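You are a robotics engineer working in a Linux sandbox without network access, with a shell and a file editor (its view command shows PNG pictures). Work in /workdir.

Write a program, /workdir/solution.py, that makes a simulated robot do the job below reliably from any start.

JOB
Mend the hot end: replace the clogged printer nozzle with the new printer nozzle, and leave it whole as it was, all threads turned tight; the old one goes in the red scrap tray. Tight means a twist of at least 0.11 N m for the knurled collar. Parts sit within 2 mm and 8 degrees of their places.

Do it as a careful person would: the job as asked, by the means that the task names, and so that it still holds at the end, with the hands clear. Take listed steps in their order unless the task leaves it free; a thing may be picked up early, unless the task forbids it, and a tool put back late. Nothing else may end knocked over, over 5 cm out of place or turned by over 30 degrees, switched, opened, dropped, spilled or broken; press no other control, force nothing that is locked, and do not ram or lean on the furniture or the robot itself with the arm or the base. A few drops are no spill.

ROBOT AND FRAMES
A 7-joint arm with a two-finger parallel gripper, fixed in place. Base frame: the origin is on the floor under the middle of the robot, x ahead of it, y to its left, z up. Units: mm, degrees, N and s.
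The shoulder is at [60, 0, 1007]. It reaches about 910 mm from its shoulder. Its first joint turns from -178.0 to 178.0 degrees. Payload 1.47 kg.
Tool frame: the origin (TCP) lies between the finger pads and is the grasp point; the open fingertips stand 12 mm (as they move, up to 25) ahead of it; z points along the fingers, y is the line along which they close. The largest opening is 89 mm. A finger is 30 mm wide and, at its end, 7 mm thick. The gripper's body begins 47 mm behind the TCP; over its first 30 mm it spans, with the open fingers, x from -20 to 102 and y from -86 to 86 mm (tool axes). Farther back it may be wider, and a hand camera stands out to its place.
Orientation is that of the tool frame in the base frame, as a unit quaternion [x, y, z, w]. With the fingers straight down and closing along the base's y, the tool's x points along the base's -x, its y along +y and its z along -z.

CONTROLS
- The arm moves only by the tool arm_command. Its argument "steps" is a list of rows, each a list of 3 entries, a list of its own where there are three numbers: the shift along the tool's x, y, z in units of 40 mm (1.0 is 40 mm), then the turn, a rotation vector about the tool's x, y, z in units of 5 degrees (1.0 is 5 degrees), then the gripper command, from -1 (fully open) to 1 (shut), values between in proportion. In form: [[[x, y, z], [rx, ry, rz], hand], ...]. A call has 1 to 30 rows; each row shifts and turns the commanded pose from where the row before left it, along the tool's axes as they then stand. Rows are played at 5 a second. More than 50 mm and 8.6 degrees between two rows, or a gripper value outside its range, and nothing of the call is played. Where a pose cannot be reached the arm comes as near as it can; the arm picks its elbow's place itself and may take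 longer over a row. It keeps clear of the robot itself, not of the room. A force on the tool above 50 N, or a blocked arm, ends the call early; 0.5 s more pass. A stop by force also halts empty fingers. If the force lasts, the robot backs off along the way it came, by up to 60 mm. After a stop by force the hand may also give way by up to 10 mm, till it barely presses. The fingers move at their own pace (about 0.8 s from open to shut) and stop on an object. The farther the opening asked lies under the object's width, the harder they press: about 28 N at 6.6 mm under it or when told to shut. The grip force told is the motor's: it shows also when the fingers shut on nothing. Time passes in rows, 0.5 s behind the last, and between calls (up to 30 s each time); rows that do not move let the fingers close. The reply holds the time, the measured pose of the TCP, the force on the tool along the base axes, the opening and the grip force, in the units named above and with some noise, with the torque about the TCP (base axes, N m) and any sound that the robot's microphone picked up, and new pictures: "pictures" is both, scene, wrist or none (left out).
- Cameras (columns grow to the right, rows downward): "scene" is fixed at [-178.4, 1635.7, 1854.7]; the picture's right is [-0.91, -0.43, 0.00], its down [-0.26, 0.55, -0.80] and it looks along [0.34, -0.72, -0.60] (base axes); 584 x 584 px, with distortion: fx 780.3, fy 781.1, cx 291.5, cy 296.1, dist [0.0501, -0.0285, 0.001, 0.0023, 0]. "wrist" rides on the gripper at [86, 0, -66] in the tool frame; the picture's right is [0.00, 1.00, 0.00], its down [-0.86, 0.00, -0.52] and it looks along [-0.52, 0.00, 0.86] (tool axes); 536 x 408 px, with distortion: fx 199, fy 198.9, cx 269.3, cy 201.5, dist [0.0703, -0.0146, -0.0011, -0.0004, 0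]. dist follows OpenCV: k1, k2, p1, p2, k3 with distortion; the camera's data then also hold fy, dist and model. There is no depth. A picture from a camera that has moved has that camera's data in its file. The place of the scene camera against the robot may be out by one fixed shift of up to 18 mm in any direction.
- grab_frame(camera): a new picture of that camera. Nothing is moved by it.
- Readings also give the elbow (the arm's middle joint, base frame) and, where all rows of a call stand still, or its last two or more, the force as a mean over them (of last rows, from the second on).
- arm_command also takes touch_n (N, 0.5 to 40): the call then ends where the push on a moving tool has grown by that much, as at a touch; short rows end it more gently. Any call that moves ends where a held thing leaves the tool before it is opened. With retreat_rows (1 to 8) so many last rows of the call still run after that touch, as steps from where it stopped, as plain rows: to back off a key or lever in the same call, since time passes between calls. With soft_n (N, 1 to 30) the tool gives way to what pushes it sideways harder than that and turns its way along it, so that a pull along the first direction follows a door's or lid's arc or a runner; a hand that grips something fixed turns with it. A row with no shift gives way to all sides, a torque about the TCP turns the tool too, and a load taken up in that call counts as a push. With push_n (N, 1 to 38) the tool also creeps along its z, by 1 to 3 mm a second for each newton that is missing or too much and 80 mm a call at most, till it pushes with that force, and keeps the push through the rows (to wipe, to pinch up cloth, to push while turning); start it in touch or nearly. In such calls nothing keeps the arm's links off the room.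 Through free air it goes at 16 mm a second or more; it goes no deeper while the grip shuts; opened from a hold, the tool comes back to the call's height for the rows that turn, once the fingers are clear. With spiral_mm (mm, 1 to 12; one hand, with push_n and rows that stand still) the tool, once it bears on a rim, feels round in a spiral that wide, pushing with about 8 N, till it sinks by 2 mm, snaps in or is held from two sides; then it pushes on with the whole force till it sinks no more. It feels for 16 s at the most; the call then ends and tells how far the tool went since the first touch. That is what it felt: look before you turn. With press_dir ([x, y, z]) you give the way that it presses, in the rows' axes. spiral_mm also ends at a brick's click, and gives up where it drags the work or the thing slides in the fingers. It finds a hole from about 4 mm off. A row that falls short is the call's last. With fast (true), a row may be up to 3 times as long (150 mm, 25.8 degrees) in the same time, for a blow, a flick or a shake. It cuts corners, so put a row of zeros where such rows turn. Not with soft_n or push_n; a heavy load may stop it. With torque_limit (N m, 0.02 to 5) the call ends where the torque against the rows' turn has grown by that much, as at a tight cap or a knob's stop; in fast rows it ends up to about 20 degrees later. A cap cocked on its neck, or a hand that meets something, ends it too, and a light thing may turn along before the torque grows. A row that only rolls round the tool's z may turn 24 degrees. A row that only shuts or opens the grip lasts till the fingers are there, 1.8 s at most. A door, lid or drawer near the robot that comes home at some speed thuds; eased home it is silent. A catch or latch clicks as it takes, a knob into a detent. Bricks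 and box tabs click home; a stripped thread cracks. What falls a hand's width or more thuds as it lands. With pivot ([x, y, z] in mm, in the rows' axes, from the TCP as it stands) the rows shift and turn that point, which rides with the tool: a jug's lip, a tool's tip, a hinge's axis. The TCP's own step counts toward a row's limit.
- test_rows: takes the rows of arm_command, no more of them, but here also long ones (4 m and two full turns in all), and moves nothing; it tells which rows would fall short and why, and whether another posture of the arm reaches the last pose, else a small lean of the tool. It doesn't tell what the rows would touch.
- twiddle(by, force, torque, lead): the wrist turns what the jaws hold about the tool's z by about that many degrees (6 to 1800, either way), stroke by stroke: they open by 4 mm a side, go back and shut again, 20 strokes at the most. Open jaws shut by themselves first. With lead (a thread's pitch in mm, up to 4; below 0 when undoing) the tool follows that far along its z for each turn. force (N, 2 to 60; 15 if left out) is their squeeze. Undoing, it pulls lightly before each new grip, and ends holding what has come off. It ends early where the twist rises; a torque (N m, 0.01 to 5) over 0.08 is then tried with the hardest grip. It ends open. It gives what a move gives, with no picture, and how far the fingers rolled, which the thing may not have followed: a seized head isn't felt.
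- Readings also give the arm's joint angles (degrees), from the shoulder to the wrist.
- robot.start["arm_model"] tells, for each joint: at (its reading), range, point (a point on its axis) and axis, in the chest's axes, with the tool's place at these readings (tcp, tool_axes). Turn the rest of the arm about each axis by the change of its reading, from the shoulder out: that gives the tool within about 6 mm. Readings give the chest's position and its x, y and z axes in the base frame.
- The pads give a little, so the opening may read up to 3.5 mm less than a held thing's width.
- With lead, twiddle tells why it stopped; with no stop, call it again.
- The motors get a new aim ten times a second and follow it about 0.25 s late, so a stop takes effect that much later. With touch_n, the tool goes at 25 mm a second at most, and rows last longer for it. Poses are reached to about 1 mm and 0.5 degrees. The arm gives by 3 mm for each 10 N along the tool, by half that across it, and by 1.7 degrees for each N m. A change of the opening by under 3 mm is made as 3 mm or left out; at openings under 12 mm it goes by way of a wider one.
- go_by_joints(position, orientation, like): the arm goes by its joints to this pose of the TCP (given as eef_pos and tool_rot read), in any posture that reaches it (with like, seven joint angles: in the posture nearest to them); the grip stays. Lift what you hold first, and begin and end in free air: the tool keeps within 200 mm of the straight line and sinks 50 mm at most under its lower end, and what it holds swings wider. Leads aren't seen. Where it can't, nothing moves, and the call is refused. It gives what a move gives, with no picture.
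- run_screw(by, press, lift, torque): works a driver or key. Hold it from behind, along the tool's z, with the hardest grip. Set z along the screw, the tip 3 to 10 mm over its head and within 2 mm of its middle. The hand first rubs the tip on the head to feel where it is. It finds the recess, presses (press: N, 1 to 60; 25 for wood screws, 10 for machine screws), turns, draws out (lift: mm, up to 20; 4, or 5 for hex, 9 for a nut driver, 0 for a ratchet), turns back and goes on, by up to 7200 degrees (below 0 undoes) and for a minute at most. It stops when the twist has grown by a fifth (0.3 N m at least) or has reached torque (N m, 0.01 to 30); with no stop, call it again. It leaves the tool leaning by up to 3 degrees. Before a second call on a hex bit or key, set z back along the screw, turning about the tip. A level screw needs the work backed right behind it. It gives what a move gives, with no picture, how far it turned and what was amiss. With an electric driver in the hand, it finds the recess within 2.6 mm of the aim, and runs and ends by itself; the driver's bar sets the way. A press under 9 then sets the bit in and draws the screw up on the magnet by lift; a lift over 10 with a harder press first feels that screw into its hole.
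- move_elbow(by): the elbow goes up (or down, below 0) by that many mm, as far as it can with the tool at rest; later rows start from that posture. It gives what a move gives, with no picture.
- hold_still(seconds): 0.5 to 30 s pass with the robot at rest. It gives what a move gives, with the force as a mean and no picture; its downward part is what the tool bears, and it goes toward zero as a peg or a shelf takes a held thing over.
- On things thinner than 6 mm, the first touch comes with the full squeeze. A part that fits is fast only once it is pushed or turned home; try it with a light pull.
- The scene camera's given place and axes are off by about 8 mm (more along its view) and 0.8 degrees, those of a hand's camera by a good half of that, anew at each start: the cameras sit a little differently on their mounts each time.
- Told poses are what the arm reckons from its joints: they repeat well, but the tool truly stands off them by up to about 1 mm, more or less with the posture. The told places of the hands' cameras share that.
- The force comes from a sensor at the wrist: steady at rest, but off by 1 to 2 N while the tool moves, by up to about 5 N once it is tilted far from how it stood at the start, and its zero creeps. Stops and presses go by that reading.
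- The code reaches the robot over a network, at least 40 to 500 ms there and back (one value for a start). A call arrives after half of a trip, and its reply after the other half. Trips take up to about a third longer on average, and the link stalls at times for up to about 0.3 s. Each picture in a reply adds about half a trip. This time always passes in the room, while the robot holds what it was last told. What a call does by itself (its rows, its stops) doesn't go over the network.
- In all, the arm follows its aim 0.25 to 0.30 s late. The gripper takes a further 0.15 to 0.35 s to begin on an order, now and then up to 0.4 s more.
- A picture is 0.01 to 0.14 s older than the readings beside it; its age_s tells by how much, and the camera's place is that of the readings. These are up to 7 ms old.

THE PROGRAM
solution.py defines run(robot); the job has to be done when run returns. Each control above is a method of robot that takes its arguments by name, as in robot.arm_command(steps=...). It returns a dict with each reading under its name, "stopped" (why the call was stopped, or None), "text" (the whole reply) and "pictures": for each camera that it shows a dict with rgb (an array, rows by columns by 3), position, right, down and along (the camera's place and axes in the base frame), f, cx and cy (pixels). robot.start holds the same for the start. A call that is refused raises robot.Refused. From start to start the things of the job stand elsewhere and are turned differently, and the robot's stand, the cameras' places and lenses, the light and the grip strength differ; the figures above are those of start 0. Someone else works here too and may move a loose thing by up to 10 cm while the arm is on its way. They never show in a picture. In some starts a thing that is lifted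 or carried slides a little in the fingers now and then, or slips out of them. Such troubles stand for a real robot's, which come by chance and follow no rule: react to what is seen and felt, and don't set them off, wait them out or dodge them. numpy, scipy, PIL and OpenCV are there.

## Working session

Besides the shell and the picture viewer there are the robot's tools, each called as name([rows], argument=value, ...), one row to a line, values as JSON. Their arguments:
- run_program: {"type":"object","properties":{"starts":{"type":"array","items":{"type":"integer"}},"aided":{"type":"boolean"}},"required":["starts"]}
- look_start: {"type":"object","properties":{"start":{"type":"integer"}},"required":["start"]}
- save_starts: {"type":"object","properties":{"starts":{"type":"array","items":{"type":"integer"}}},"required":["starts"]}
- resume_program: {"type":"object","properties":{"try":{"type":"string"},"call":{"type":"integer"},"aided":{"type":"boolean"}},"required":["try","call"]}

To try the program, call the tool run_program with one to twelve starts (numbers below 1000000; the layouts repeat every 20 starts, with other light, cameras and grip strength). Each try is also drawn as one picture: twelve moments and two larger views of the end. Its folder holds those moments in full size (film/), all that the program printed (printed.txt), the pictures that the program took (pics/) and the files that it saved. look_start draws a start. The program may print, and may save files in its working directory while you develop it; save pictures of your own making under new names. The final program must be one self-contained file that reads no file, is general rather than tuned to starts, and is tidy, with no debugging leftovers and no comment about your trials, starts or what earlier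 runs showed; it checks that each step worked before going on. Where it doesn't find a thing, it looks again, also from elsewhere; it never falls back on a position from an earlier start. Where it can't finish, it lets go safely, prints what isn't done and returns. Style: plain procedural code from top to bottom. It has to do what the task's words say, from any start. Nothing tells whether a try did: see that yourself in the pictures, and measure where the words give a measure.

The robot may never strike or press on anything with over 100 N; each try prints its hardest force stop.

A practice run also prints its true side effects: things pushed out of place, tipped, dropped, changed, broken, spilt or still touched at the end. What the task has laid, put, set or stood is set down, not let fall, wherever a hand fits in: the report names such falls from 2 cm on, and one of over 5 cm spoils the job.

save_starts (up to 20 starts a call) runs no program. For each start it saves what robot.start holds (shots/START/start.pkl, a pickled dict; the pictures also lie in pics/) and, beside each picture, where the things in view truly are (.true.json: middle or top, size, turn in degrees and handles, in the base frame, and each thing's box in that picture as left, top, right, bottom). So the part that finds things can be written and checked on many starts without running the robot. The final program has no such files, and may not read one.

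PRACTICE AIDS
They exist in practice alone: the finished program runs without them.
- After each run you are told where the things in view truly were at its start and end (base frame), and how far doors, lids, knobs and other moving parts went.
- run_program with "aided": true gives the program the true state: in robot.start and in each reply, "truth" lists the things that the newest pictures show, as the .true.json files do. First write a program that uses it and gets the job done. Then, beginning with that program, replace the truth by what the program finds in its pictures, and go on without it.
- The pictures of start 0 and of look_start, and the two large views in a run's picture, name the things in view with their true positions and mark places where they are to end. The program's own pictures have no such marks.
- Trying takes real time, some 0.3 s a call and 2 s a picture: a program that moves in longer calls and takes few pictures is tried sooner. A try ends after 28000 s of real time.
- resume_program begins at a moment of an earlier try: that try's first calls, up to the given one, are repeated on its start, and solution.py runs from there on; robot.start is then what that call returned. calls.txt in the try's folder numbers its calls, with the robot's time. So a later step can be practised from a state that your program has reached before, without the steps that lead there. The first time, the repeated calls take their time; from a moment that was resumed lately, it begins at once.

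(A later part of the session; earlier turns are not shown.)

```bash
cd /workdir; cat src/p4_space.py src/p5_motion.py
```

```text
# ---------------------------------------------------------------- room to move

# The leaflets stand behind the hot end; the hand keeps out of this box (the hot end's frame).
LEAFLETS = block((-450, 700), (119, 400), (0, 270))
TALLEST = 53.0      # a loose part, which may have been moved unseen


def bench():
    return world['mount'][2, 3]


def hand_balls(gap):
    """Points and balls (x, y, z, radius) that fill the hand and the wrist, in the tool frame."""
    y, z = gap / 2, fingertip(gap)
    balls = [(x, y + out, z - back, 0) for x in (-15, -5, 5, 15)
             for out, back in ((0, 0), (7.5, 0), (0, 10), (7.5, 10), (0, 20), (11, 20), (0, 34), (11, 34))]
    balls += [(0, y + 12, z - 52, 20), (0, y / 2 + 38, -58, 24), (0, 25, -90, 42), (86, 30, -67, 19)]
    balls += [(x, -y, z, radius) for x, y, z, radius in balls]
    return np.array(balls + [(86, 0, -67, 19), (60, 0, -100, 28), (0, 0, -150, 50), (0, 0, -200, 52), (0, 0, -250, 58)])


def thing_balls(name, place):
    points = apply(place, corners(name)[::3])
    return np.c_[points, np.zeros(len(points))]


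def obstacles(ignore):
    """Boxes round the known things, as (frame, solid); the tray counts by its floor and walls."""
    boxes = [(world['mount'], LEAFLETS)]
    for name, place in world.items():
        if name not in ignore:
            solids = TRAY_WALLS if name == 'tray' else [solid for _, layer in SHAPES[name] for solid in layer]
            boxes += [(place, solid) for solid in solids]
    return boxes


def clearance(places, balls, ignore=(), floor=0.0):
    """For each of a stack of poses, how far balls that ride with it stay from the things and the bench.

    The bench is taken to be higher by floor.
    """
    points = apply(places, balls[:, :3])
    room = points[..., 2] - bench() - floor
    for frame, solid in obstacles(ignore):
        local = apply(inverse(frame), points)
        outside = np.maximum(solid.min(0) - local, local - solid.max(0))
        room = np.minimum(room, length(np.maximum(outside, 0)) + np.minimum(outside.max(-1), 0))
    return np.min(room - balls[:, 3], axis=-1)


def heading_of(tools):
    return bearing(tools[..., :3, 1]) - 90


def posture(tools):
    """The distance from shoulder to wrist, the wrist's bend and its roll, with the elbow up."""
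    along = tools[..., :3, 2]
    wrist = tools[..., :3, 3] - 247 * along - arm['shoulder']
    ahead = np.sum(wrist * along, -1)
    stretch = np.hypot(ahead, length(wrist - ahead[..., None] * along) - 76)
    crook = np.arccos(np.clip((stretch ** 2 + 351 ** 2 - 298 ** 2) / (2 * stretch * 351), -1, 1))
    slope = (np.arcsin(unit(wrist)[..., 2]) - crook - np.radians(13))[..., None]
    forearm = unit(wrist * (1, 1, 0)) * np.cos(slope) + UP * np.sin(slope)
    roll = -np.arctan2(np.sum(forearm * tools[..., :3, 1], -1), np.sum(forearm * tools[..., :3, 0], -1))
    return stretch, angle(forearm, along), np.degrees(roll)


def strain(tools):
    """How awkward each of a stack of tool poses is; infinite where the arm can't take it.

    Poses like one that has just failed cost more, so that the next try differs.
    """
    stretch, bend, roll = posture(tools)
    lean = 180 - tilt(tools)
    swing = wrap(bearing(tools[..., :3, 3] - arm['shoulder']) - heading_of(tools) - 180)
    cost = (0.04 * lean + 0.004 * np.abs(wrap(heading_of(tools) - arm['heading']))
            + 0.05 * np.maximum(stretch - 605, 0) + 0.05 * np.maximum(300 - stretch, 0)
            + 0.05 * np.maximum(20 - bend, 0) + 0.04 * np.maximum(np.abs(swing) - 115, 0))
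    for failed in arm['failed']:
        cost = cost + 3 * ((length((tools - failed)[..., :3, 3]) < 25) & (length((tools - failed)[..., :3, 0]) < 0.3))
    possible = ((stretch < 636) & (stretch > 230) & (bend < 150) & (lean < 66) & (np.abs(swing) < 155)
                & ((np.abs(roll) < 155) | (bend < 15)))
    return np.where(possible, cost, np.inf)


def pose_costs(tools, balls, ignore, least=1.5, ample=4.0, floor=0.0):
    """The strain of tool poses plus a charge for tight room; infinite where the room is too small."""
    costs = strain(tools)
    usable = np.isfinite(costs)
    room = clearance(tools[usable], balls, ignore, floor)
    costs[usable] += np.where(room < least, np.inf, 2.5 * np.maximum(1 - room / ample, 0))
    return costs


def free_spot(name):
    """A free place on the bench before the hot end, for a part to stand on."""
    spots = np.array([world['mount'] @ shift(x, y) for x in range(-220, 221, 10) for y in range(-150, 1, 10)])
    room = clearance(spots, np.array([[0, 0, 5, 0.0]]), {name}, floor=-np.inf)
    local = apply(inverse(world['mount']), spots[:, :3, 3])
    reach = length((spots[:, :3, 3] - arm['shoulder'])[:, :2])
    costs = (length(local) + 0.5 * np.abs(local[:, 1] + 50) + 8 * np.maximum(75 - room, 0)
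             + 3 * np.maximum(np.abs(reach - 510) - 110, 0))
    for failed in arm['failed']:
        costs += 200 * (length((spots - failed)[:, :2, 3]) < 50)
    return spots[np.argmin(costs)]


# ---------------------------------------------------------------- moving

def note(reading):
    arm['reading'], arm['tool'] = reading, tool_pose(reading)
    return reading


def force():
    return np.array(arm['reading'].get('mean force') or arm['reading']['ft_force'], float)


def holding():
    return arm['held'] is not None and arm['reading']['grasp_force'] > 1.5 and (
        arm['reading']['finger_gap'] > 0.7 * arm['held'][2])


def check_hold():
    """Raise if the part in the hand has been lost."""
    if arm['held'] and not holding():
        name, in_hand, _ = arm['held']
        arm['held'] = None
        world[name] = arm['tool'] @ in_hand
        world[name][2, 3] = bench()
        raise RuntimeError(f'the {name} slipped out of the fingers')


def line(start, goal, step, spin=None):
    """Poses from start to goal, turning about the vertical by spin degrees (the short way if left out)."""
    if spin is None:
        spin = wrap(heading_of(goal) - heading_of(start))
    swing = Rotation.from_matrix(goal[:3, :3] @ (turn(z=spin) @ start)[:3, :3].T).as_rotvec(degrees=True)
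    way = goal[:3, 3] - start[:3, 3]
    count = int(max(length(way) / step, (abs(spin) + length(swing)) / 8)) + 1
    return [pose((turn(*swing * share) @ turn(z=spin * share) @ start)[:3, :3], start[:3, 3] + share * way)
            for share in np.arange(1, count + 1) / count]


def rows_through(poses):
    steps = inverse(np.array([arm['tool'], *poses[:-1]])) @ np.array(poses)
    turns = Rotation.from_matrix(steps[:, :3, :3]).as_rotvec(degrees=True)
    return [[(step[:3, 3] / 40).tolist(), (by / 5).tolist(), arm['grip']] for step, by in zip(steps, turns)]


def drive(poses, **options):
    """Take the tool through poses and let it settle. Returns why it stopped early, or None."""
    rows = rows_through(poses + poses[-1:] * 2)
    arm['heard'] = ''
    for first in range(0, len(rows), 30):
        reading = note(arm['robot'].arm_command(steps=rows[first:first + 30], **options))
        arm['heard'] += reading['text']
        if reading['stopped']:
            break
    check_hold()
    return None if 'left the tool' in (reading['stopped'] or '') else reading['stopped']


def move(goal, step=20.0, within=1.0, **options):
    """Move in a straight line and trim the end. Returns False if the tool met something on the way."""
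    for _ in range(4):
        stopped = drive(line(arm['tool'], goal, step), **options)
        if stopped:
            return False
        miss = inverse(goal) @ arm['tool']
        if length(miss[:3, 3]) < within and tilt(miss) < 1.5:
            break
    if length(miss[:3, 3]) > max(within, 3) or tilt(miss) > 3:
        arm['failed'].append(goal)
        raise RuntimeError('the arm did not get to where it was sent')
    return True


def raised(matrix, by):
    return shift(z=by) @ matrix


def set_gap(gap):
    arm['grip'] = float(np.clip(1 - 2 * gap / 89, -1, 1))
    note(arm['robot'].arm_command(steps=[[[0, 0, 0], [0, 0, 0], arm['grip']]]))


def routes(goal):
    """Ways to a goal: up, across and down, ever higher; then the same with the turn made in the open."""
    start = arm['tool']
    roll = arm['reading']['joint angles'][6] + wrap(
        bearing(goal[:3, 3] - arm['shoulder']) - bearing(start[:3, 3] - arm['shoulder']))
    short = wrap(heading_of(goal) - heading_of(start))
    front = apply(world['mount'], (0, -130, 0))
    for spin in sorted((short, short - np.copysign(360, short)), key=lambda spin: abs(roll - spin)):
        for in_the_open in (False, True):
            for height in np.arange(min(start[2, 3], goal[2, 3]), bench() + 400, 10):
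                a, d = (raised(end, max(height - end[2, 3], 0)) for end in (start, goal))
                b, c = (pose(end[:3, :3], (*front[:2], end[2, 3])) for end in (a, d))
                across = line(a, b, 25) + line(b, c, 25, spin) + line(c, d, 25) if in_the_open else line(a, d, 25, spin)
                yield line(start, a, 20), [a] + across, [d] + line(d, goal, 20)


def reachable(poses):
    """Ask the robot whether it can follow a path."""
    rows = rows_through(poses[::-1 - len(poses) // 30][::-1])
    text = arm['robot'].test_rows(steps=rows)['text']
    if 'every row is in reach' not in text: print('TEST', text)
    return 'every row is in reach' in text


def free_route(goal):
    """The first route that keeps the hand, and what it holds, clear of everything."""
    balls, ignore = hand_balls(arm['reading']['finger_gap']), ()
    if arm['held']:
        balls, ignore = np.vstack([balls, thing_balls(*arm['held'][:2])]), {arm['held'][0]}
    floor = TALLEST - 8 if length((goal - arm['tool'])[:2, 3]) > 15 else 0
    for margin in (10, 4, 0):
        for rise, across, descent in routes(goal):
            path = np.array(across)
            if (posture(path)[0].max() < 642 and clearance(path, balls, ignore, floor).min() > margin
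                    and reachable(rise + across + descent)):
                return rise + across + descent
    arm['failed'].append(goal)
    raise RuntimeError('there is no free way for the hand')


def travel(goal, within=2.0):
    """Take the hand to a goal in free air."""
    for _ in range(5):
        stopped = drive(free_route(goal))
        if stopped:
            raise RuntimeError(f'the arm was stopped: {stopped}')
        miss = length((arm['tool'] - goal)[:3, 3])
        if miss < 10:
            break
    if miss > 10 or (miss > within and not move(goal, within=within)):
        raise RuntimeError('the arm did not get to where it was sent')


def lower(height, push, beyond=3.0):
    """Go straight down to meet something with the TCP at a height. Returns how far short it stopped."""
    for _ in range(2):
        drive(line(arm['tool'], raised(arm['tool'], height - beyond - arm['tool'][2, 3]), 2.0), touch_n=push)
        if arm['tool'][2, 3] < height + 2.5:
            break
    return arm['tool'][2, 3] - height


def snap(camera='wrist'):
    """A picture with the arm at rest."""
    return make_view(note(arm['robot'].arm_command(steps=[[[0, 0, 0], [0, 0, 0], arm['grip']]], pictures=camera)), camera)
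```

```bash
cd /workdir; cat src/p6_finding.py
```

```text
# ---------------------------------------------------------------- finding things

def search_hot_end(start):
    """The hot end's rough pose, from the first pictures or else from a sweep round the robot."""
    area = (shift(*arm['shoulder'][:2], USUAL_BENCH_HEIGHT), (-850, 850), (-850, 850))
    views = [make_view(start, camera) for camera in start['pictures']]
    first = bearing(arm['tool'][:3, 3] - arm['shoulder'])
    for swing in (40, 0, -40, -80, -120, -60, 0, 60, 120, None):
        found = sorted((entry for view in views for entry in candidates('hot end', [view], area, 10)),
                       key=lambda entry: -entry[0])
        if found and found[0][0] > 0.55:
            place = found[0][1]
            return place if apply(inverse(place), arm['shoulder'])[1] < 0 else place @ turn(z=180)
        if swing is None:
            raise RuntimeError('the hot end is not to be seen')
        side = np.clip(first + swing, -150, 150)
        point = arm['shoulder'] + apply(turn(z=side), (400, 0, 90))
        goal = shift(*point) @ pointing_down(side + 90)
        roll = arm['reading']['joint angles'][6] + wrap(side - bearing(arm['tool'][:3, 3] - arm['shoulder']))
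        drive(line(arm['tool'], goal, 25, roll - 90))
        move(goal, within=3)
        views = [snap('wrist'), snap('scene')]


def look_at(point, distance, side=None):
    """A picture of a point from about that far ahead of the TCP, if possible from a given side."""
    offset = shift(0.4 * (distance + 66) - 86, 0, -distance)
    tools = np.array([shift(*point) @ pointing_down(heading, lean) @ offset
                      for heading in arm['heading'] + np.arange(0, 360, 15) for lean in (-25, 0, 20, 40)])
    costs = pose_costs(tools, hand_balls(arm['reading']['finger_gap']), (), least=8, ample=25, floor=TALLEST - 8)
    if side is not None:
        costs += 0.12 * angle((tools @ arm['mount'])[:, :3, 3] - point, side)
    if not np.isfinite(costs.min()):
        raise RuntimeError('the camera can not get there')
    travel(tools[np.argmin(costs)], within=5)
    return snap()


def finger_offset(views):
    """How far along the tool the open fingers seem to stand from where they are."""
    views = [dict(view, tool=np.eye(4)) for view in views]
    guess = max((shift(z=z) for z in range(-24, 25)),
                key=lambda place: sum(support(view, 'open fingers', place) for view in views))
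    return fit('open fingers', guess, views, (0.5, 0.5, 3, 0, 0, 0), (4, 2, 2))[2, 3]


def find_hot_end():
    """Measure the hot end's pose, and the hand camera's mount with it, from several sides."""
    set_gap(89)
    world.clear()
    place = world['mount'] = search_hot_end(arm['robot'].start)
    side = bearing(place[:3, 3] - arm['shoulder'])
    arm['heading'] = min(bearing(place[:3, 0]) + np.array([0, 180]), key=lambda h: abs(wrap(side - h - 180)))
    travel(place @ shift(0, -90, 320) @ turn(z=arm['heading'] - bearing(place[:3, 0])) @ pointing_down(0), within=5)
    views = [snap()]
    found = candidates('hot end', views, (place, (-120, 120), (-120, 120)), 3)
    if not found or found[0][0] < 0.5:
        raise RuntimeError('the hot end is not where it seemed to be')
    place = found[0][1] if angle(found[0][1][:3, 0], place[:3, 0]) < 90 else found[0][1] @ turn(z=180)
    place = world['mount'] = fit('hot end', place, views, (20, 20, 30, 0, 0, 10))
    middle_heading = side + 180
    for swing, back, height in ((wrap(arm['heading'] - middle_heading), 30, 200), (100, 15, 135), (0, 15, 135),
                                (-100, 15, 135), (wrap(arm['heading'] - middle_heading), 0, 135)):
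        travel(shift(*apply(place, (0, -back, height))) @ pointing_down(middle_heading + swing), within=3)
        views.append(snap())
        place = world['mount'] = fit('hot end', place, views, (20, 20, 100, 0, 0, 10), (12, 6, 3, 2), calibrate=True)
    along = finger_offset(views)
    arm['mount'] = shift(z=-along) @ arm['mount']
    place = fit('hot end', raised(place, along), views, (2, 2, 2, 0, 0, 2), (2, 2))
    if min(support(view, 'hot end', place) for view in views[2:]) < 0.5:
        raise RuntimeError('the views of the hot end do not agree')
    world['mount'] = place
    arm['heading'] = min(bearing(place[:3, 0]) + np.array([0, 180]), key=lambda h: abs(wrap(arm['heading'] - h)))
    for name in ('duct', 'sock', 'collar', 'old nozzle'):
        world[name] = seat(name)
    arm['views'] = views[:1]


def seat(name):
    return raised(world['mount'], SEAT[name])


def on_axis(name):
    """Whether a part stands on the hot end, wholly or partly home."""
    local = inverse(world['mount']) @ world[name]
    return length(local[:2, 3]) < 6 and tilt(local) < 15 and local[2, 3] > SEAT[name] - 3


def on_hot_end(name, place):
    """Whether a part at a place is up on the hot end, straight or not."""
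    local = apply(inverse(world['mount']) @ place, middle(name))
    return length(local[:2]) < 45 and local[2] > 40


def outermost(name):
    """Whether the hot end has nothing on it that belongs over a part, or in its place."""
    return not any(other != name and other in world and on_axis(other) and LAYER[other] >= LAYER[name] for other in SEAT)


def in_tray(name):
    local = apply(inverse(world['tray']) @ world[name], middle(name))
    return bool(np.all(np.abs(local) < (46, 36, 40)))


def work_area():
    return world['mount'], (-450, 470), (-250, 135)


def plausibility(name, place):
    """Nought for a pose inside a fixed thing, less than one inside a loose thing, which may have moved."""
    inner = shift(*middle(name)) @ np.diag([0.7, 0.7, 0.7, 1]) @ shift(*-middle(name))
    loose = {other for other in SEAT if other == name or (other in world and not on_axis(other))}
    if on_hot_end(name, place):
        return 1.0 * outermost(name)
    free = [clearance(place[None], thing_balls(name, inner), ignore, floor=-np.inf)[0] > -1
            for ignore in (loose | {'tray'}, {name})]
    return 0.9 * free[0] + 0.1 * free[1]


def levels_near(point):
    """The heights over the bench of the surfaces round a point."""
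    tops = {'mount': 7.1, 'tray': 4.0, 'stand': 36.0}
    return [0.0] + [top for name, top in tops.items() if name in world and length((world[name][:3, 3] - point)[:2]) < 85]


def inspect(name, guess):
    """Look at a supposed part closely from two sides. Returns the best (agreement, pose) there."""
    centre = apply(guess, middle(name))
    views = [look_at(centre, 100)]
    eye = unit(camera_pose(views[0])[:3, 3] - centre)
    wanted = guess[:3, 2] if abs(guess[2, 2]) < 0.7 and abs(eye @ guess[:3, 2]) < 0.35 else np.cross(eye, UP)
    views.append(look_at(centre, 100, unit(wanted) * (1 if wanted @ world['mount'][:3, 1] < 0 else -1) + UP))
    places = [guess]
    for level in levels_near(centre):
        area = (shift(centre[0], centre[1], bench() + level), (-60, 60), (-60, 60))
        places += [place for _, place in candidates(name, views, area, 2)[:6]]
    places = [fit(name, place, views, (3, 3, 2, 4, 4, 8), (4, 2, 2)) for place in places]
    scores = [agreement(views, name, place) * plausibility(name, place) for place in places]
    if max(scores) < 0.85:
        odd = odd_poses(name, views, centre)
        places += odd
        scores += [agreement(views, name, place) * plausibility(name, place) - 0.08 for place in odd]
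    print('inspect', name, np.round(apply(inverse(world['mount']), centre)), [(round(float(scores[i]), 2), round(tilt(places[i])), int(i)) for i in np.argsort(scores)[::-1][:4]])
    return max(scores), places[np.argmax(scores)]


def seen_on_axis(name):
    """Look whether a part stands on the hot end, and note how high if it does."""
    travel(shift(*world['mount'][:3, 3]) @ shift(z=135) @ pointing_down(arm['heading']), within=3)
    view = snap()
    tries = [fit(name, raised(seat(name), height), [view], (0.3, 0.3, 3, 0, 0, 0), (4, 2, 2))
             for height in range(0, 92 - int(SEAT[name]), 5)]
    scores = [support(view, name, place) * (place[2, 3] > seat(name)[2, 3] - 2.5) for place in tries]
    place = tries[np.argmax(scores)]
    print('on axis', name, np.round(scores, 2), np.round((place - seat(name))[:3, 3], 1))
    if max(scores) > 0.6:
        world[name] = place
    return max(scores) > 0.6


def lookouts(name):
    """Pictures in which to seek a thing: of where it was last, then of the whole work area."""
    if name in world:
        yield look_at(world[name][:3, 3], 170)
    else:
        yield from list(arm['views'])
    for x, y in ((0, -70), (-240, -40), (240, -40), (-120, 50), (120, 50), (-330, -120), (-330, 50), (330, -120)):
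        try:
            arm['views'].append(look_at(apply(world['mount'], (x, y, 0)), 240))
        except RuntimeError:
            continue
        yield arm['views'][-1]


def suspects(name):
    """Poses that are worth a close look: what the lookouts show, and the top of the hot end."""
    for view in lookouts(name):
        found = [(score * plausibility(name, place), place) for score, place in candidates(name, [view], work_area())]
        yield from [place for score, place in sorted(found, key=lambda entry: -entry[0])[:6] if score > 0.45]
        if outermost(name):
            yield raised(world['mount'], 80) @ shift(*-middle(name))


def locate(name):
    """Find a part wherever it stands or lies, and note its pose."""
    set_gap(89)
    if outermost(name) and seen_on_axis(name):
        return
    seen = []
    for place in suspects(name):
        centre = apply(place, middle(name))
        if all(length(centre - other) > 25 for _, _, other in seen):
            world[name] = place
            try:
                seen.append((*inspect(name, place), centre))
            except RuntimeError:
                seen.append((0, place, centre))
            del world[name]
            if seen[-1][0] > 0.72:
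                break
    world.pop(name, None)
    score, place, _ = max(seen, key=lambda entry: entry[0], default=(0, None, None))
    if score < 0.5:
        raise RuntimeError(f'the {name} is not to be seen')
    world[name] = place


def locate_fixture(name, looks=9):
    """Find the tray or the stand in at most so many pictures. Returns whether it was found."""
    for _, view in zip(range(looks), lookouts(name)):
        found = candidates(name, [view], work_area(), 3)
        if found and found[0][0] > 0.55:
            world[name] = found[0][1]
            return True
    return False


def find_tray():
    if not locate_fixture('tray'):
        raise RuntimeError('the scrap tray is not to be seen')


def survey():
    find_tray()
    locate_fixture('stand', 3)
    locate('new nozzle')


def refit(name, view, least):
    """Bring a resting thing's pose up to date from one picture. Returns whether it is still there."""
    place = fit(name, slide(view, name, world[name], 8)[1], [view], (3, 3, 0.2, 0, 0, 6), (3, 2, 2))
    score = support(view, name, place)
    print('refit', name, round(score, 2), np.round((place - world[name])[:3, 3], 1))
    if score > least:
        world[name] = place
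    return score > least


def take_stock(name):
    """After trouble with a part: find it again, and its loose neighbours if they have moved."""
    locate(name)
    for other in ('tray', *SEAT):
        if other != name and other in world and length((world[other] - world[name])[:3, 3]) < 170:
            if other == 'tray':
                find_tray()
            elif not on_axis(other) and not refit(other, look_at(world[other][:3, 3], 120), 0.55):
                locate(other)
```

```bash
cd /workdir; cat src/p7_handling.py src/p8_job.py
```

```text
# ---------------------------------------------------------------- handling parts

# Ways to hold a part: the turn about its axis from closing along its y, its width there, the opening to
# ask for, the stretch of its axis that the pads bear on, and how far past its middle the fingertips go.
HOLDS = {
    'duct': [(0, 48, 0, (27, 35), 11), (90, 77, 0, (0, 35), 6)],
    'sock': [(90, 36, 28, (0, 28), 2)],
    'collar': [(90, 28, 0, (0, 13), 3)],
    'old nozzle': [(90, 12, 0, (33, 46), 4)],
    'new nozzle': [(90, 12, 0, (33, 46), 4)],
}
# The tilts at which a part may be let go of on the bench to take it anew.
TURNS = {'duct': (0, 59, 80), 'sock': (0, 90), 'collar': (0, 90), 'old nozzle': (98, 80), 'new nozzle': (98, 80)}
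# The height of a part's foot at which it is clear of the hot end.
CLEAR = {'duct': 95, 'sock': 95, 'collar': 95, 'old nozzle': 73, 'new nozzle': 73}
FLANGE = np.array([(0, y, z) for y in (-5.5, 0, 5.5) for z in (29.5, 33)])


def grasps(name):
    """All grasps of a part as (cost, tool pose in the part's frame, width, opening, shut), the best first."""
    options = []
    for rank, (heading, width, shut, (low, high), usual) in enumerate(HOLDS[name]):
        tip = fingertip(width)
        contact = np.linspace((0, 0, low), (0, 0, high), 15)
        for lean in np.arange(-172.5, 181, 7.5):
            for across in (0, -5, 5, -10, 10):
                for deeper in (0, -3, 3, -6, 6):
                    tool = shift(z=(low + high) / 2) @ pointing_down(heading, lean) @ shift(across, 0, usual + deeper - tip)
                    local = apply(inverse(tool), np.vstack([contact, FLANGE]))
                    on_pad = (np.abs(local[:, 0]) <= 15) & (local[:, 2] <= tip)
                    grip = on_pad[:15].mean() * (high - low)
                    if grip >= 6 and not ('nozzle' in name and on_pad[15:].any()):
                        cost = rank + 0.1 * abs(across) + 0.15 * abs(deeper) + 0.4 * max(10 - grip, 0)
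                        options += [(cost + extra, tool, width, min(width + room, 89), shut)
                                    for room, extra in ((22, 0), (10, 1.0))]
    return sorted(options, key=lambda option: option[0])


def turns_of(name):
    """The turns about its axis that leave a part looking the same."""
    return np.array([turn(z=by) for by in range(0, 360, 180 if name == 'duct' else 15)])


def lying_at(name, spot, leans):
    """Poses in which a part rests on a spot at one of the given tilts, at any heading."""
    poses = []
    for lean in leans:
        rest = turn(x=lean) @ shift(*-middle(name))
        rest = raised(rest, -apply(rest, corners(name))[:, 2].min())
        poses += [spot @ turn(z=heading) @ rest for heading in range(0, 360, 15)]
    return np.array(poses)


def plan(name, place, goals):
    """The best way to take a part at a place so that it can go to one of some poses, or None.

    It holds the grasp, the turn of the part that goes with it, the part's width and the openings.
    """
    if name != 'duct':
        level = np.cross(UP, place[:3, 2]) if 10 < tilt(place) < 170 else world['mount'][:3, 0]
        place = place @ turn(z=bearing(level @ place[:3, :3]))
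    variants = place @ turns_of(name)
    best = {'cost': np.inf}
    for cost, tool, width, opening, shut in grasps(name):
        if cost >= best['cost']:
            break
        if cost + strain(variants @ tool).min() + strain(goals @ tool).min() >= best['cost']:
            continue
        balls = np.vstack([hand_balls(opening), hand_balls(width)])
        picks = pose_costs(variants @ tool, balls, {name})
        if cost + picks.min() < best['cost']:
            cost += picks.min() + pose_costs(goals @ tool, balls, {name}).min()
            if cost < best['cost']:
                best = {'cost': cost, 'grasp': tool, 'from': variants[np.argmin(picks)],
                        'width': width, 'opening': opening, 'shut': shut}
    return best if np.isfinite(best['cost']) else None


def height_over(name, tool, gap):
    """How far the hand has to rise for its fingertips to be well over a part."""
    tips = apply(tool, hand_balls(gap)[:, :3])[:, 2].min()
    return max(apply(world[name], corners(name))[:, 2].max() - tips, 0) + 15


def reach_round(name, way):
    """Put the open fingers round a part; a loose one is looked at from above and again between them."""
    world[name] = way['from']
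    tool = world[name] @ way['grasp']
    rise = height_over(name, tool, way['opening'])
    travel(raised(tool, rise))
    set_gap(way['opening'])
    for least in (None,) if on_axis(name) else (0.5, 0.3):
        if least and not refit(name, snap(), least):
            raise RuntimeError(f'the {name} is not where it was')
        tool = world[name] @ way['grasp']
        if length((tool - arm['tool'])[:2, 3]) > 1.5:
            move(raised(tool, max(arm['tool'][2, 3] - tool[2, 3], 0)), step=5, within=1.5, touch_n=6)
        if length((tool - arm['tool'])[:3, 3]) > 1 and not move(tool, step=5, touch_n=6):
            arm['failed'].append(tool)
            raise RuntimeError(f'the fingers met something beside the {name}')


def note_grip(name, way):
    """Check that the fingers have closed on the part, and note how it sits between them."""
    in_hand = inverse(arm['tool']) @ world[name]
    in_hand[1, 3] -= apply(in_hand, middle(name))[1]
    arm['held'], arm['opening'] = (name, in_hand, way['width']), way['opening']
    if not holding() or arm['reading']['finger_gap'] > way['width'] + 3:
        arm['held'] = None
        arm['failed'].append(arm['tool'])
        set_gap(way['opening'])
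        raise RuntimeError(f'the fingers did not close on the {name}')


def lift_off(name):
    """Draw the held part up off the hot end; the duct has to come out of its catch first."""
    for _ in range(12 if name == 'duct' and on_axis(name) else 0):
        drive([raised(arm['tool'], 2.5 + max(-force()[2], 0) * 0.3)])
        if 'pop' in arm['heard'] or arm['tool'][2, 3] > tool_for(seat(name))[2, 3] + 5:
            break
    foot = apply(held_pose(), corners(name))[:, 2].min()
    if not move(raised(arm['tool'], max(bench() + CLEAR[name] - foot, 5)), step=6, within=3):
        raise RuntimeError(f'the {name} does not come off')


def take(name, way):
    """Close the fingers on a part, and draw it off the hot end if it is on it."""
    print('take', name, round(way['cost'], 2), 'tilt', round(tilt(way['from'])), 'lean', np.round(180 - tilt(way['from'] @ way['grasp'])), np.round(way['grasp'][:3, 3], 1), way['opening'])
    reach_round(name, way)
    set_gap(way['shut'])
    note_grip(name, way)
    if on_hot_end(name, world[name]):
        lift_off(name)


def held_pose():
    return arm['tool'] @ arm['held'][1]


def tool_for(goal):
    """The tool pose that brings the held part to a goal."""
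    return goal @ inverse(arm['held'][1])


def easiest(goals):
    """The one of some poses of the held part that suits the hand best."""
    name, _, width = arm['held']
    costs = pose_costs(tool_for(goals), np.vstack([hand_balls(arm['opening']), hand_balls(width)]), {name}, least=-1)
    if not np.isfinite(costs.min()):
        raise RuntimeError(f'the {name} can not be put there as it is held')
    return goals[np.argmin(costs)]


def see_in_hand():
    """Look whether the part has slid in the fingers, and note how it sits now. Returns the picture."""
    name, in_hand, width = arm['held']
    view = snap()
    check_hold()
    place = fit(name, held_pose(), [view], (1.5, 0.2, 1.5, 0.5, 3, 5), (8, 4, 2, 2), axes=view['tool'])
    slid = length(apply(place, corners(name)) - apply(held_pose(), corners(name))).max()
    d = inverse(view['tool']) @ place @ inverse(in_hand)
    print('in hand', name, round(support(view, name, place), 2), round(slid, 1), np.round(apply(d, apply(in_hand, middle(name))) - apply(in_hand, middle(name)), 1), np.round(Rotation.from_matrix(d[:3, :3]).as_rotvec(degrees=True), 1))
    if slid > 1.7 and support(view, name, place) > max(0.35, support(view, name, held_pose())):
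        arm['held'] = (name, inverse(view['tool']) @ place, width)
    return view


def let_go():
    """Open the fingers and draw them up off the part."""
    name = arm['held'][0]
    world[name], arm['held'] = held_pose(), None
    set_gap(arm['opening'])
    move(raised(arm['tool'], height_over(name, arm['tool'], arm['opening'])), step=10, within=3)


def hover(goal, height):
    """Carry the held part to over a goal and look at it there. Returns the picture."""
    travel(raised(tool_for(goal), height))
    return see_in_hand()


def set_down(goal):
    """Lower the held part, from over a resting pose, until it touches, and let go of it."""
    name = arm['held'][0]
    if not move(raised(tool_for(goal), 8), within=1.5, touch_n=6) or lower(tool_for(goal)[2, 3], 2.5, 8) > 5:
        arm['failed'].append(arm['tool'])
        raise RuntimeError(f'something is in the way of the {name}')
    print('set down', name, round((held_pose() - goal)[2, 3], 1))
    let_go()
    world[name] = goal


def put_down(goals):
    goal = easiest(goals)
    hover(goal, 15)
    set_down(goal)


def fetch(name, goals):
    """Take a part so that it can go to one of some poses; a fallen one may be turned on the bench first."""
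    for _ in range(4):
        way = plan(name, world[name], goals)
        if way:
            return take(name, way)
        rests = [lying_at(name, free_spot(name), (lean,)) for lean in TURNS[name]]
        rests = [np.array([place for place in places if plan(name, place, goals)]) for places in rests]
        rests.append(lying_at(name, free_spot(name), (tilt(world[name]),)))
        for places in rests:
            way = plan(name, world[name], places) if len(places) else None
            if way:
                break
        else:
            break
        take(name, way)
        put_down(places)
        locate(name)
    raise RuntimeError(f'the {name} can not be taken as it lies')


# ---------------------------------------------------------------- the job

# How far a part stands over its seat before it is turned or pressed home.
PROUD = {'duct': 1.0, 'sock': 0.0, 'collar': 3.0, 'new nozzle': 0.0}
TWIST = 0.18        # N m, well over the 0.11 that counts as tight


def over_seat(name):
    return world[name][2, 3] - seat(name)[2, 3]


def twist_collar(by, **options):
    """Turn the collar until the hand stops by itself. Returns why it stopped."""
    way = {'from': raised(seat('collar'), over_seat('collar')), 'opening': 42, 'width': 28,
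           'grasp': shift(z=28.7) @ pointing_down(arm['heading'] - bearing(world['mount'][:3, 0]))}
    reach_round('collar', way)
    for _ in range(3):
        reading = note(arm['robot'].twiddle(by=by, lead=1.0 if by > 0 else -1.0, **options))
        print('twiddle', reading['eef_pos'], reading['text'].split('fingers rolled')[-1].replace('\n', ' '))
        if reading['stopped']:
            break
    arm['grip'] = 1.0 if reading['grasp_force'] > 5 else 1 - 2 * reading['finger_gap'] / 89
    if 'come off' in (reading['stopped'] or ''):
        world['collar'] = arm['tool'] @ inverse(way['grasp'])
        note_grip('collar', way)
    return reading['stopped'] or ''


def take_off(name):
    """Take a part off the hot end and stand it on the bench."""
    if not on_hot_end(name, world[name]):
        return
    goals = lying_at(name, free_spot(name), (0,))
    if name == 'collar' and on_axis(name):
        if 'come off' not in twist_collar(-1440, force=30, torque=0.5):
            raise RuntimeError('the collar does not come off')
        lift_off(name)
    else:
        fetch(name, goals)
    put_down(goals)
    if not refit(name, snap(), 0.5):
        raise RuntimeError(f'the {name} is not where it was put')


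def scrap(name):
    """Put a part into the middle of the tray, and see that it is there."""
    if not in_tray(name):
        leans = RESTS[name][:1] if tilt(world[name]) < 30 else RESTS[name][1:]
        fetch(name, lying_at(name, raised(world['tray'], 4), leans))
        for _ in range(3):
            goal = easiest(lying_at(name, raised(world['tray'], 4), leans))
            before = world['tray']
            if not refit('tray', hover(goal, 30), 0.5):
                find_tray()
            if length((world['tray'] - before)[:3, 3]) < 8:
                break
        set_down(goal)
    find_tray()
    if not refit(name, snap(), 0.5):
        locate(name)
    if not in_tray(name):
        raise RuntimeError(f'the {name} is not in the tray')


def feel_for_hole():
    """Let the held part, which bears on a rim, feel its way in."""
    down = arm['tool'][:3, :3].T @ -UP
    note(arm['robot'].arm_command(steps=[[[0, 0, 0], [0, 0, 0], arm['grip']]] * 5,
                                  push_n=5, spiral_mm=4, press_dir=down.tolist()))
    check_hold()


def insert(name, goals):
    """Lower the held part onto its seat as far as it goes with a light push, and let go of it."""
    goal = easiest(goals)
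    clear = CLEAR[name] - SEAT[name]
    hover(goal, clear)
    if length((raised(tool_for(goal), clear) - arm['tool'])[:3, 3]) > 0.8:
        move(raised(tool_for(goal), clear), within=0.8)
    height = tool_for(goal)[2, 3] + PROUD[name]
    if lower(height, 4) > 2.5:
        print('early', name, round(arm['tool'][2, 3] - height, 1), np.round((arm['tool'] - tool_for(goal))[:3, 3], 1))
        feel_for_hole()
        if arm['tool'][2, 3] > height + 2.5 and lower(height, 4) > 10:
            move(raised(tool_for(goal), clear), step=6, within=3)
            raise RuntimeError(f'the {name} does not go on')
    print('insert', name, round(arm['tool'][2, 3] - height, 1), np.round((arm['tool'] - tool_for(goal))[:3, 3], 1))
    let_go()


def put_on(name):
    """Put a part on the hot end, and see that it has gone down as far as it should."""
    if on_axis(name) and over_seat(name) < PROUD[name] + 1.5:
        return
    goals = seat(name) @ turns_of(name)
    fetch(name, goals)
    insert(name, goals)
    if not seen_on_axis(name) or over_seat(name) > PROUD[name] + 1.5:
        raise RuntimeError(f'the {name} does not sit in its place')


def screw_on(name):
    """Put the collar on and turn it tight; one that jams too high up comes off again."""
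    put_on(name)
    reason = twist_collar(1440, force=20, torque=TWIST)
    if not seen_on_axis(name):
        raise RuntimeError('the collar is not on the hot end')
    if over_seat(name) > 1.5:
        take_off(name)
        raise RuntimeError('the collar did not run down its thread')
    if 'torque asked for' not in reason:
        raise RuntimeError('the collar is not tight')


def press_on(name):
    """Put the duct on and press it home with the fingertips, on both sides of the nozzle, until it snaps."""
    put_on(name)
    top = shift(*seat(name)[:3, 3]) @ shift(z=36.5 + fingertip(21)) @ pointing_down(arm['heading'])
    travel(raised(top, 20))
    set_gap(21)
    lower(top[2, 3], 3)
    calm = force()
    inward = unit((arm['shoulder'] - top[:3, 3]) * (1, 1, 0))
    for _ in range(30):
        push = force() - calm
        drive([shift(*(push * (1, 1, 0) / 8 + 0.3 * inward - 1.5 * UP)) @ arm['tool']])
        snapped = 'snap' in arm['heard']
        if snapped or (force() - calm)[2] > 41:
            break
    print('press', snapped, np.round(force(), 1), np.round(arm['tool'][:3, 3] - top[:3, 3], 1))
    move(raised(top, 20), within=3)
    set_gap(89)
    if not seen_on_axis(name) or over_seat(name) > (1.5 if snapped else 0.5):
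        raise RuntimeError('the duct has not snapped home')


STEPS = [
    ('find the hot end', find_hot_end, None),
    ('find the tray and the new nozzle', survey, None),
    ('take off the duct', take_off, 'duct'),
    ('take off the sock', take_off, 'sock'),
    ('unscrew the collar', take_off, 'collar'),
    ('put the clogged nozzle in the tray', scrap, 'old nozzle'),
    ('put in the new nozzle', put_on, 'new nozzle'),
    ('screw the collar tight', screw_on, 'collar'),
    ('put on the sock', put_on, 'sock'),
    ('press on the duct', press_on, 'duct'),
    ('see that the clogged nozzle is still in the tray', scrap, 'old nozzle'),
]


def free_hand():
    """Set down whatever is held, open the fingers and lift the hand clear."""
    try:
        if arm['held']:
            name = arm['held'][0]
            put_down(lying_at(name, free_spot(name), TURNS[name] + (0,)))
    except (RuntimeError, arm['robot'].Refused):
        if arm['held']:
            lower(bench(), 3)
            let_go()
    if 'mount' in world:
        set_gap(min(arm['reading']['finger_gap'] + 6, 89))
        drive(line(arm['tool'], raised(arm['tool'], max(bench() + 135 - arm['tool'][2, 3], 0)), 10))


def carry_out(text, step, name):
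    """Try a step a few times, taking stock anew after each failure. Returns whether it worked."""
    arm['failed'] = []
    for attempt in range(6):
        try:
            if attempt:
                free_hand()
            if name and (attempt or name not in world):
                take_stock(name)
            step(*[name] if name else [])
            return True
        except (RuntimeError, arm['robot'].Refused) as trouble:
            print(f'Trying to {text}: {trouble}.')
    return False


def run(robot):
    """Do the steps in turn, and leave the hand empty and clear."""
    note(robot.start)
    view = make_view(robot.start, 'wrist')
    arm.update(robot=robot, grip=-1.0, held=None, heading=0.0, views=[], mount=inverse(view['tool']) @ view['told'],
               shoulder=np.array(robot.start['chest position']) + robot.start['arm_model']['point'][1])
    for number, (text, step, name) in enumerate(STEPS):
        if not carry_out(text, step, name):
            print('Not done: ' + '; '.join(text for text, _, _ in STEPS[number:]) + '.')
            break
    else:
        print('The hot end is mended.')
    try:
        free_hand()
    except (RuntimeError, robot.Refused) as trouble:
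        print(f'The hand may not be clear: {trouble}.')
```

```bash
cd /workdir; dev/build.sh final; wc -l solution.py; cat dev/devtail.py dev/drops.py dev/lib.py dev/u4.py dev/brief.sh dev/ed.py dev/exp.sh
```

```text
1363 solution.py


# ---- development wrapper
import pickle as _pk, traceback as _tb, sys as _sys, re as _re, base64 as _b64
np.set_printoptions(suppress=True, linewidth=200)
_run = run; _snap = snap; _DATA = []; _LOG = open('log.txt', 'w'); _print = print; _STATES = {}; _N = [0]
def print(*a):
    _print('%5.0f' % arm['reading']['time'] if 'reading' in arm else '', *a, file=_LOG); _LOG.flush()
def _state():
    return _pk.dumps(({k: p.copy() for k, p in world.items()}, {k: v for k, v in arm.items() if k not in ('robot', 'views', 'reading')}))
def _restore(robot, blob):
    w, a = _pk.loads(_b64.b64decode(blob)); world.update(w); arm.update(a); arm.update(robot=robot, views=[]); note(robot.start)
class _Proxy:
    def __init__(s, r): s.r = r; s.start = r.start; s.Refused = r.Refused
    def __getattr__(s, n):
        def call(**k):
            _STATES[_N[0]] = _state()
            r = getattr(s.r, n)(**k); _N[0] += 1
            if n != 'test_rows':
                f = _sys._getframe(1); tags = []
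                while f and len(tags) < 4: tags.append(f.f_code.co_name); f = f.f_back
                loc = apply(inverse(world['mount']), r['eef_pos']) if 'mount' in world else np.array(r['eef_pos'])
                extra = ' '.join(l for l in r['text'].split('\n') if not _re.match('time|eef_pos|tool_rot|ft_force|mean force|wrist_torque|finger_gap|grasp_force|joint|elbow|chest|pictures|truth', l))
                print('  call', _N[0], '<'.join(tags), len(k.get('steps', [])), {a: b for a, b in k.items() if a not in ('steps', 'pictures')} or '', np.round(loc, 1), 'F', r.get('mean force') or r['ft_force'], 'gap', r['finger_gap'], r['grasp_force'], extra[:300])
            return r
        return call
def snap(camera='wrist'):
    v = _snap(camera); r = dict(arm['reading']); r.pop('text', None)
    r['pictures'] = {k: dict(p, rgb=cv2.imencode('.png', p['rgb'])[1]) for k, p in r['pictures'].items()}
    f = _sys._getframe(1)
    r.update(tag=f.f_code.co_name + '<' + f.f_back.f_code.co_name, world={k: p.copy() for k, p in world.items()}, mount=arm['mount'], held=arm['held'], heading=arm['heading'])
    _DATA.append(r); print('  pic', len(_DATA) - 1, r['tag'])
    return v
def run(robot):
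    try: _run(_Proxy(robot))
    except Exception:
        print(_tb.format_exc()); _print(_tb.format_exc()[-300:])
    finally:
        _pk.dump(_DATA, open('data.pkl', 'wb')); _pk.dump(_STATES, open('states.pkl', 'wb'))


# ---- practice only: let go of carried parts on purpose
import random as _random
_drive = drive; _note_grip = note_grip; _D = {'left': None, 'count': {}, 'rng': None}
def note_grip(name, way):
    _note_grip(name, way)
    if _D['rng'] is None: _D['rng'] = _random.Random(int(arm['robot'].start['pictures']['wrist']['rgb'].sum()) + _SALT)
    key = (name, on_axis(name)); _D['count'][key] = _D['count'].get(key, 0) + 1
    _D['left'] = _D['rng'].uniform(*_RANGE) if _D['count'][key] == 1 and name in _WHICH and _D['rng'].random() < _SHARE else None
def drive(poses, **options):
    if arm['held'] and _D['left'] is not None:
        pts = np.array([arm['tool'][:3, 3]] + [p[:3, 3] for p in poses]); s = np.cumsum(length(np.diff(pts, axis=0)))
        if s[-1] > _D['left'] and not options:
            k = int(np.searchsorted(s, _D['left'])); _D['left'] = None; at = poses[k] @ arm['held'][1]
            rows = rows_through(poses[:k + 3] + [poses[:k + 3][-1]] * 6)
            for row in rows[max(k - 1, 0):-1]: row[2] = float(np.clip(1 - 2 * (arm['held'][2] + 5) / 89, -1, 1))
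            for first in range(0, len(rows), 30): note(arm['robot'].arm_command(steps=rows[first:first + 30]))
            set_gap((1 - arm['grip']) * 89 / 2)
            print('DROP', arm['held'][0], np.round(apply(inverse(world['mount']), at[:3, 3])))
            arm['heard'] = ''; check_hold(); return None
        _D['left'] = max(_D['left'] - s[-1], 0)
    return _drive(poses, **options)
_locate = locate
def locate(name):
    try: _locate(name)
    finally:
        key = {'old nozzle': 'clogged', 'new nozzle': 'new printer'}.get(name, name)
        ts = [t for d in _DATA[-12:] for t in d.get('truth', []) if key in t['name'] and 'centre' in t][-1:]
        loc = lambda p: np.round(apply(inverse(world['mount']), p))
        print('LOCATED', name, (loc(apply(world[name], middle(name))), round(tilt(world[name]))) if name in world else None, 'true', [(loc(t['centre']), t['tilt']) for t in ts])
import sys,glob,json,pickle,time
sys.path.insert(0,'/workdir/dev')
for _f in sorted(glob.glob('/workdir/src/p[1-9]*.py')): exec(compile(open(_f).read(),_f,'exec'))
from data import load,sheet,T,RUNS
np.set_printoptions(precision=2,suppress=True,linewidth=170)
def draw(view,items,box=None,scale=2):
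    im=np.uint8(np.clip(view['rgb'],0,255)); im=cv2.resize(im,None,fx=scale,fy=scale,interpolation=cv2.INTER_CUBIC)
    for name,place in items:
        for c,p,n in outline(view,name,place):
            for q in project(view,apply(place,p)): cv2.circle(im,tuple(np.int32(np.rint((q+.5)*scale-.5)).tolist()),1 if scale>2 else 0,(0,255,0),-1)
    if box is not None:
        c=(project(view,box[0])+.5)*scale; h=box[1]*scale
        im=cv2.getRectSubPix(im,(2*h,2*h),(float(round(c[0]))+.5,float(round(c[1]))+.5))
    return im
def trueH(d):
    t=T(d,'duct'); return shift(t['centre'][0],t['centre'][1],730)@turn(z=t['yaw'])
from lib import *
import sys
D=load(sys.argv[1]); ims=[]
for i in map(int,sys.argv[2].split(',')):
    d=D[i]; arm['mount']=d['mount']; world.clear(); world.update(d['world'])
    v=make_view(d,'wrist'); im=draw(v,[(k,p) for k,p in world.items() if k in sys.argv[3:]],scale=1)
    cv2.putText(im,'%d %s'%(i,d['tag']),(3,400),0,.5,(255,0,0),1); ims.append(im)
sheet(ims,'m.png',3)
#!/bin/bash
for r in "$@"; do echo "== $r"; grep 'DROP\|LOCATED\|Trying\|Not done\|mended\|Error\|TEST\|may not\|take .*tilt [1-9][0-9]' /workdir/runs/$r/log.txt | sed 's/array//g; s/np.float64//g; s/Trying to [^:]*:/!/; s/[][().,]//g; s/  */ /g; s/LOCATED/L/' | awk '{k=$0; sub(/^ *[0-9]+ /,"",k); if (prev ~ /DROP/ && k ~ /slipped/) {prev=k; next}; prev=k; if (seen[k]++<2) print}' | cut -c1-110; done
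def sub(p, a, b):
    p='/workdir/src/'+p; s=open(p).read(); assert s.count(a)==1, (p,a,s.count(a)); open(p,'w').write(s.replace(a,b))
def between(p, a, b, new):
    p='/workdir/src/'+p; s=open(p).read(); i=s.index(a); j=s.index(b,i) if b else len(s); open(p,'w').write(s[:i]+new+s[j:])
P1,P2,P3,P4,P5,P6,P7,P8='p1_geometry.py p2_things.py p3_vision.py p4_space.py p5_motion.py p6_finding.py p7_handling.py p8_job.py'.split()
#!/bin/bash
# exp.sh run call file : dev build that resumes with the state after that call and runs file's experiment()
cd /workdir
python3 - "$@" > /tmp/exp_tail.py <<'P'
import sys,pickle,base64
s=pickle.load(open('/workdir/runs/%s/states.pkl'%sys.argv[1],'rb'))[int(sys.argv[2])]
print(open(sys.argv[3]).read())
print('def _run(robot):\n    _restore(robot, %r)\n    _N[0] = %s\n    experiment()'%(base64.b64encode(s),sys.argv[2]))
P
dev/build.sh /tmp/exp_tail.py
```

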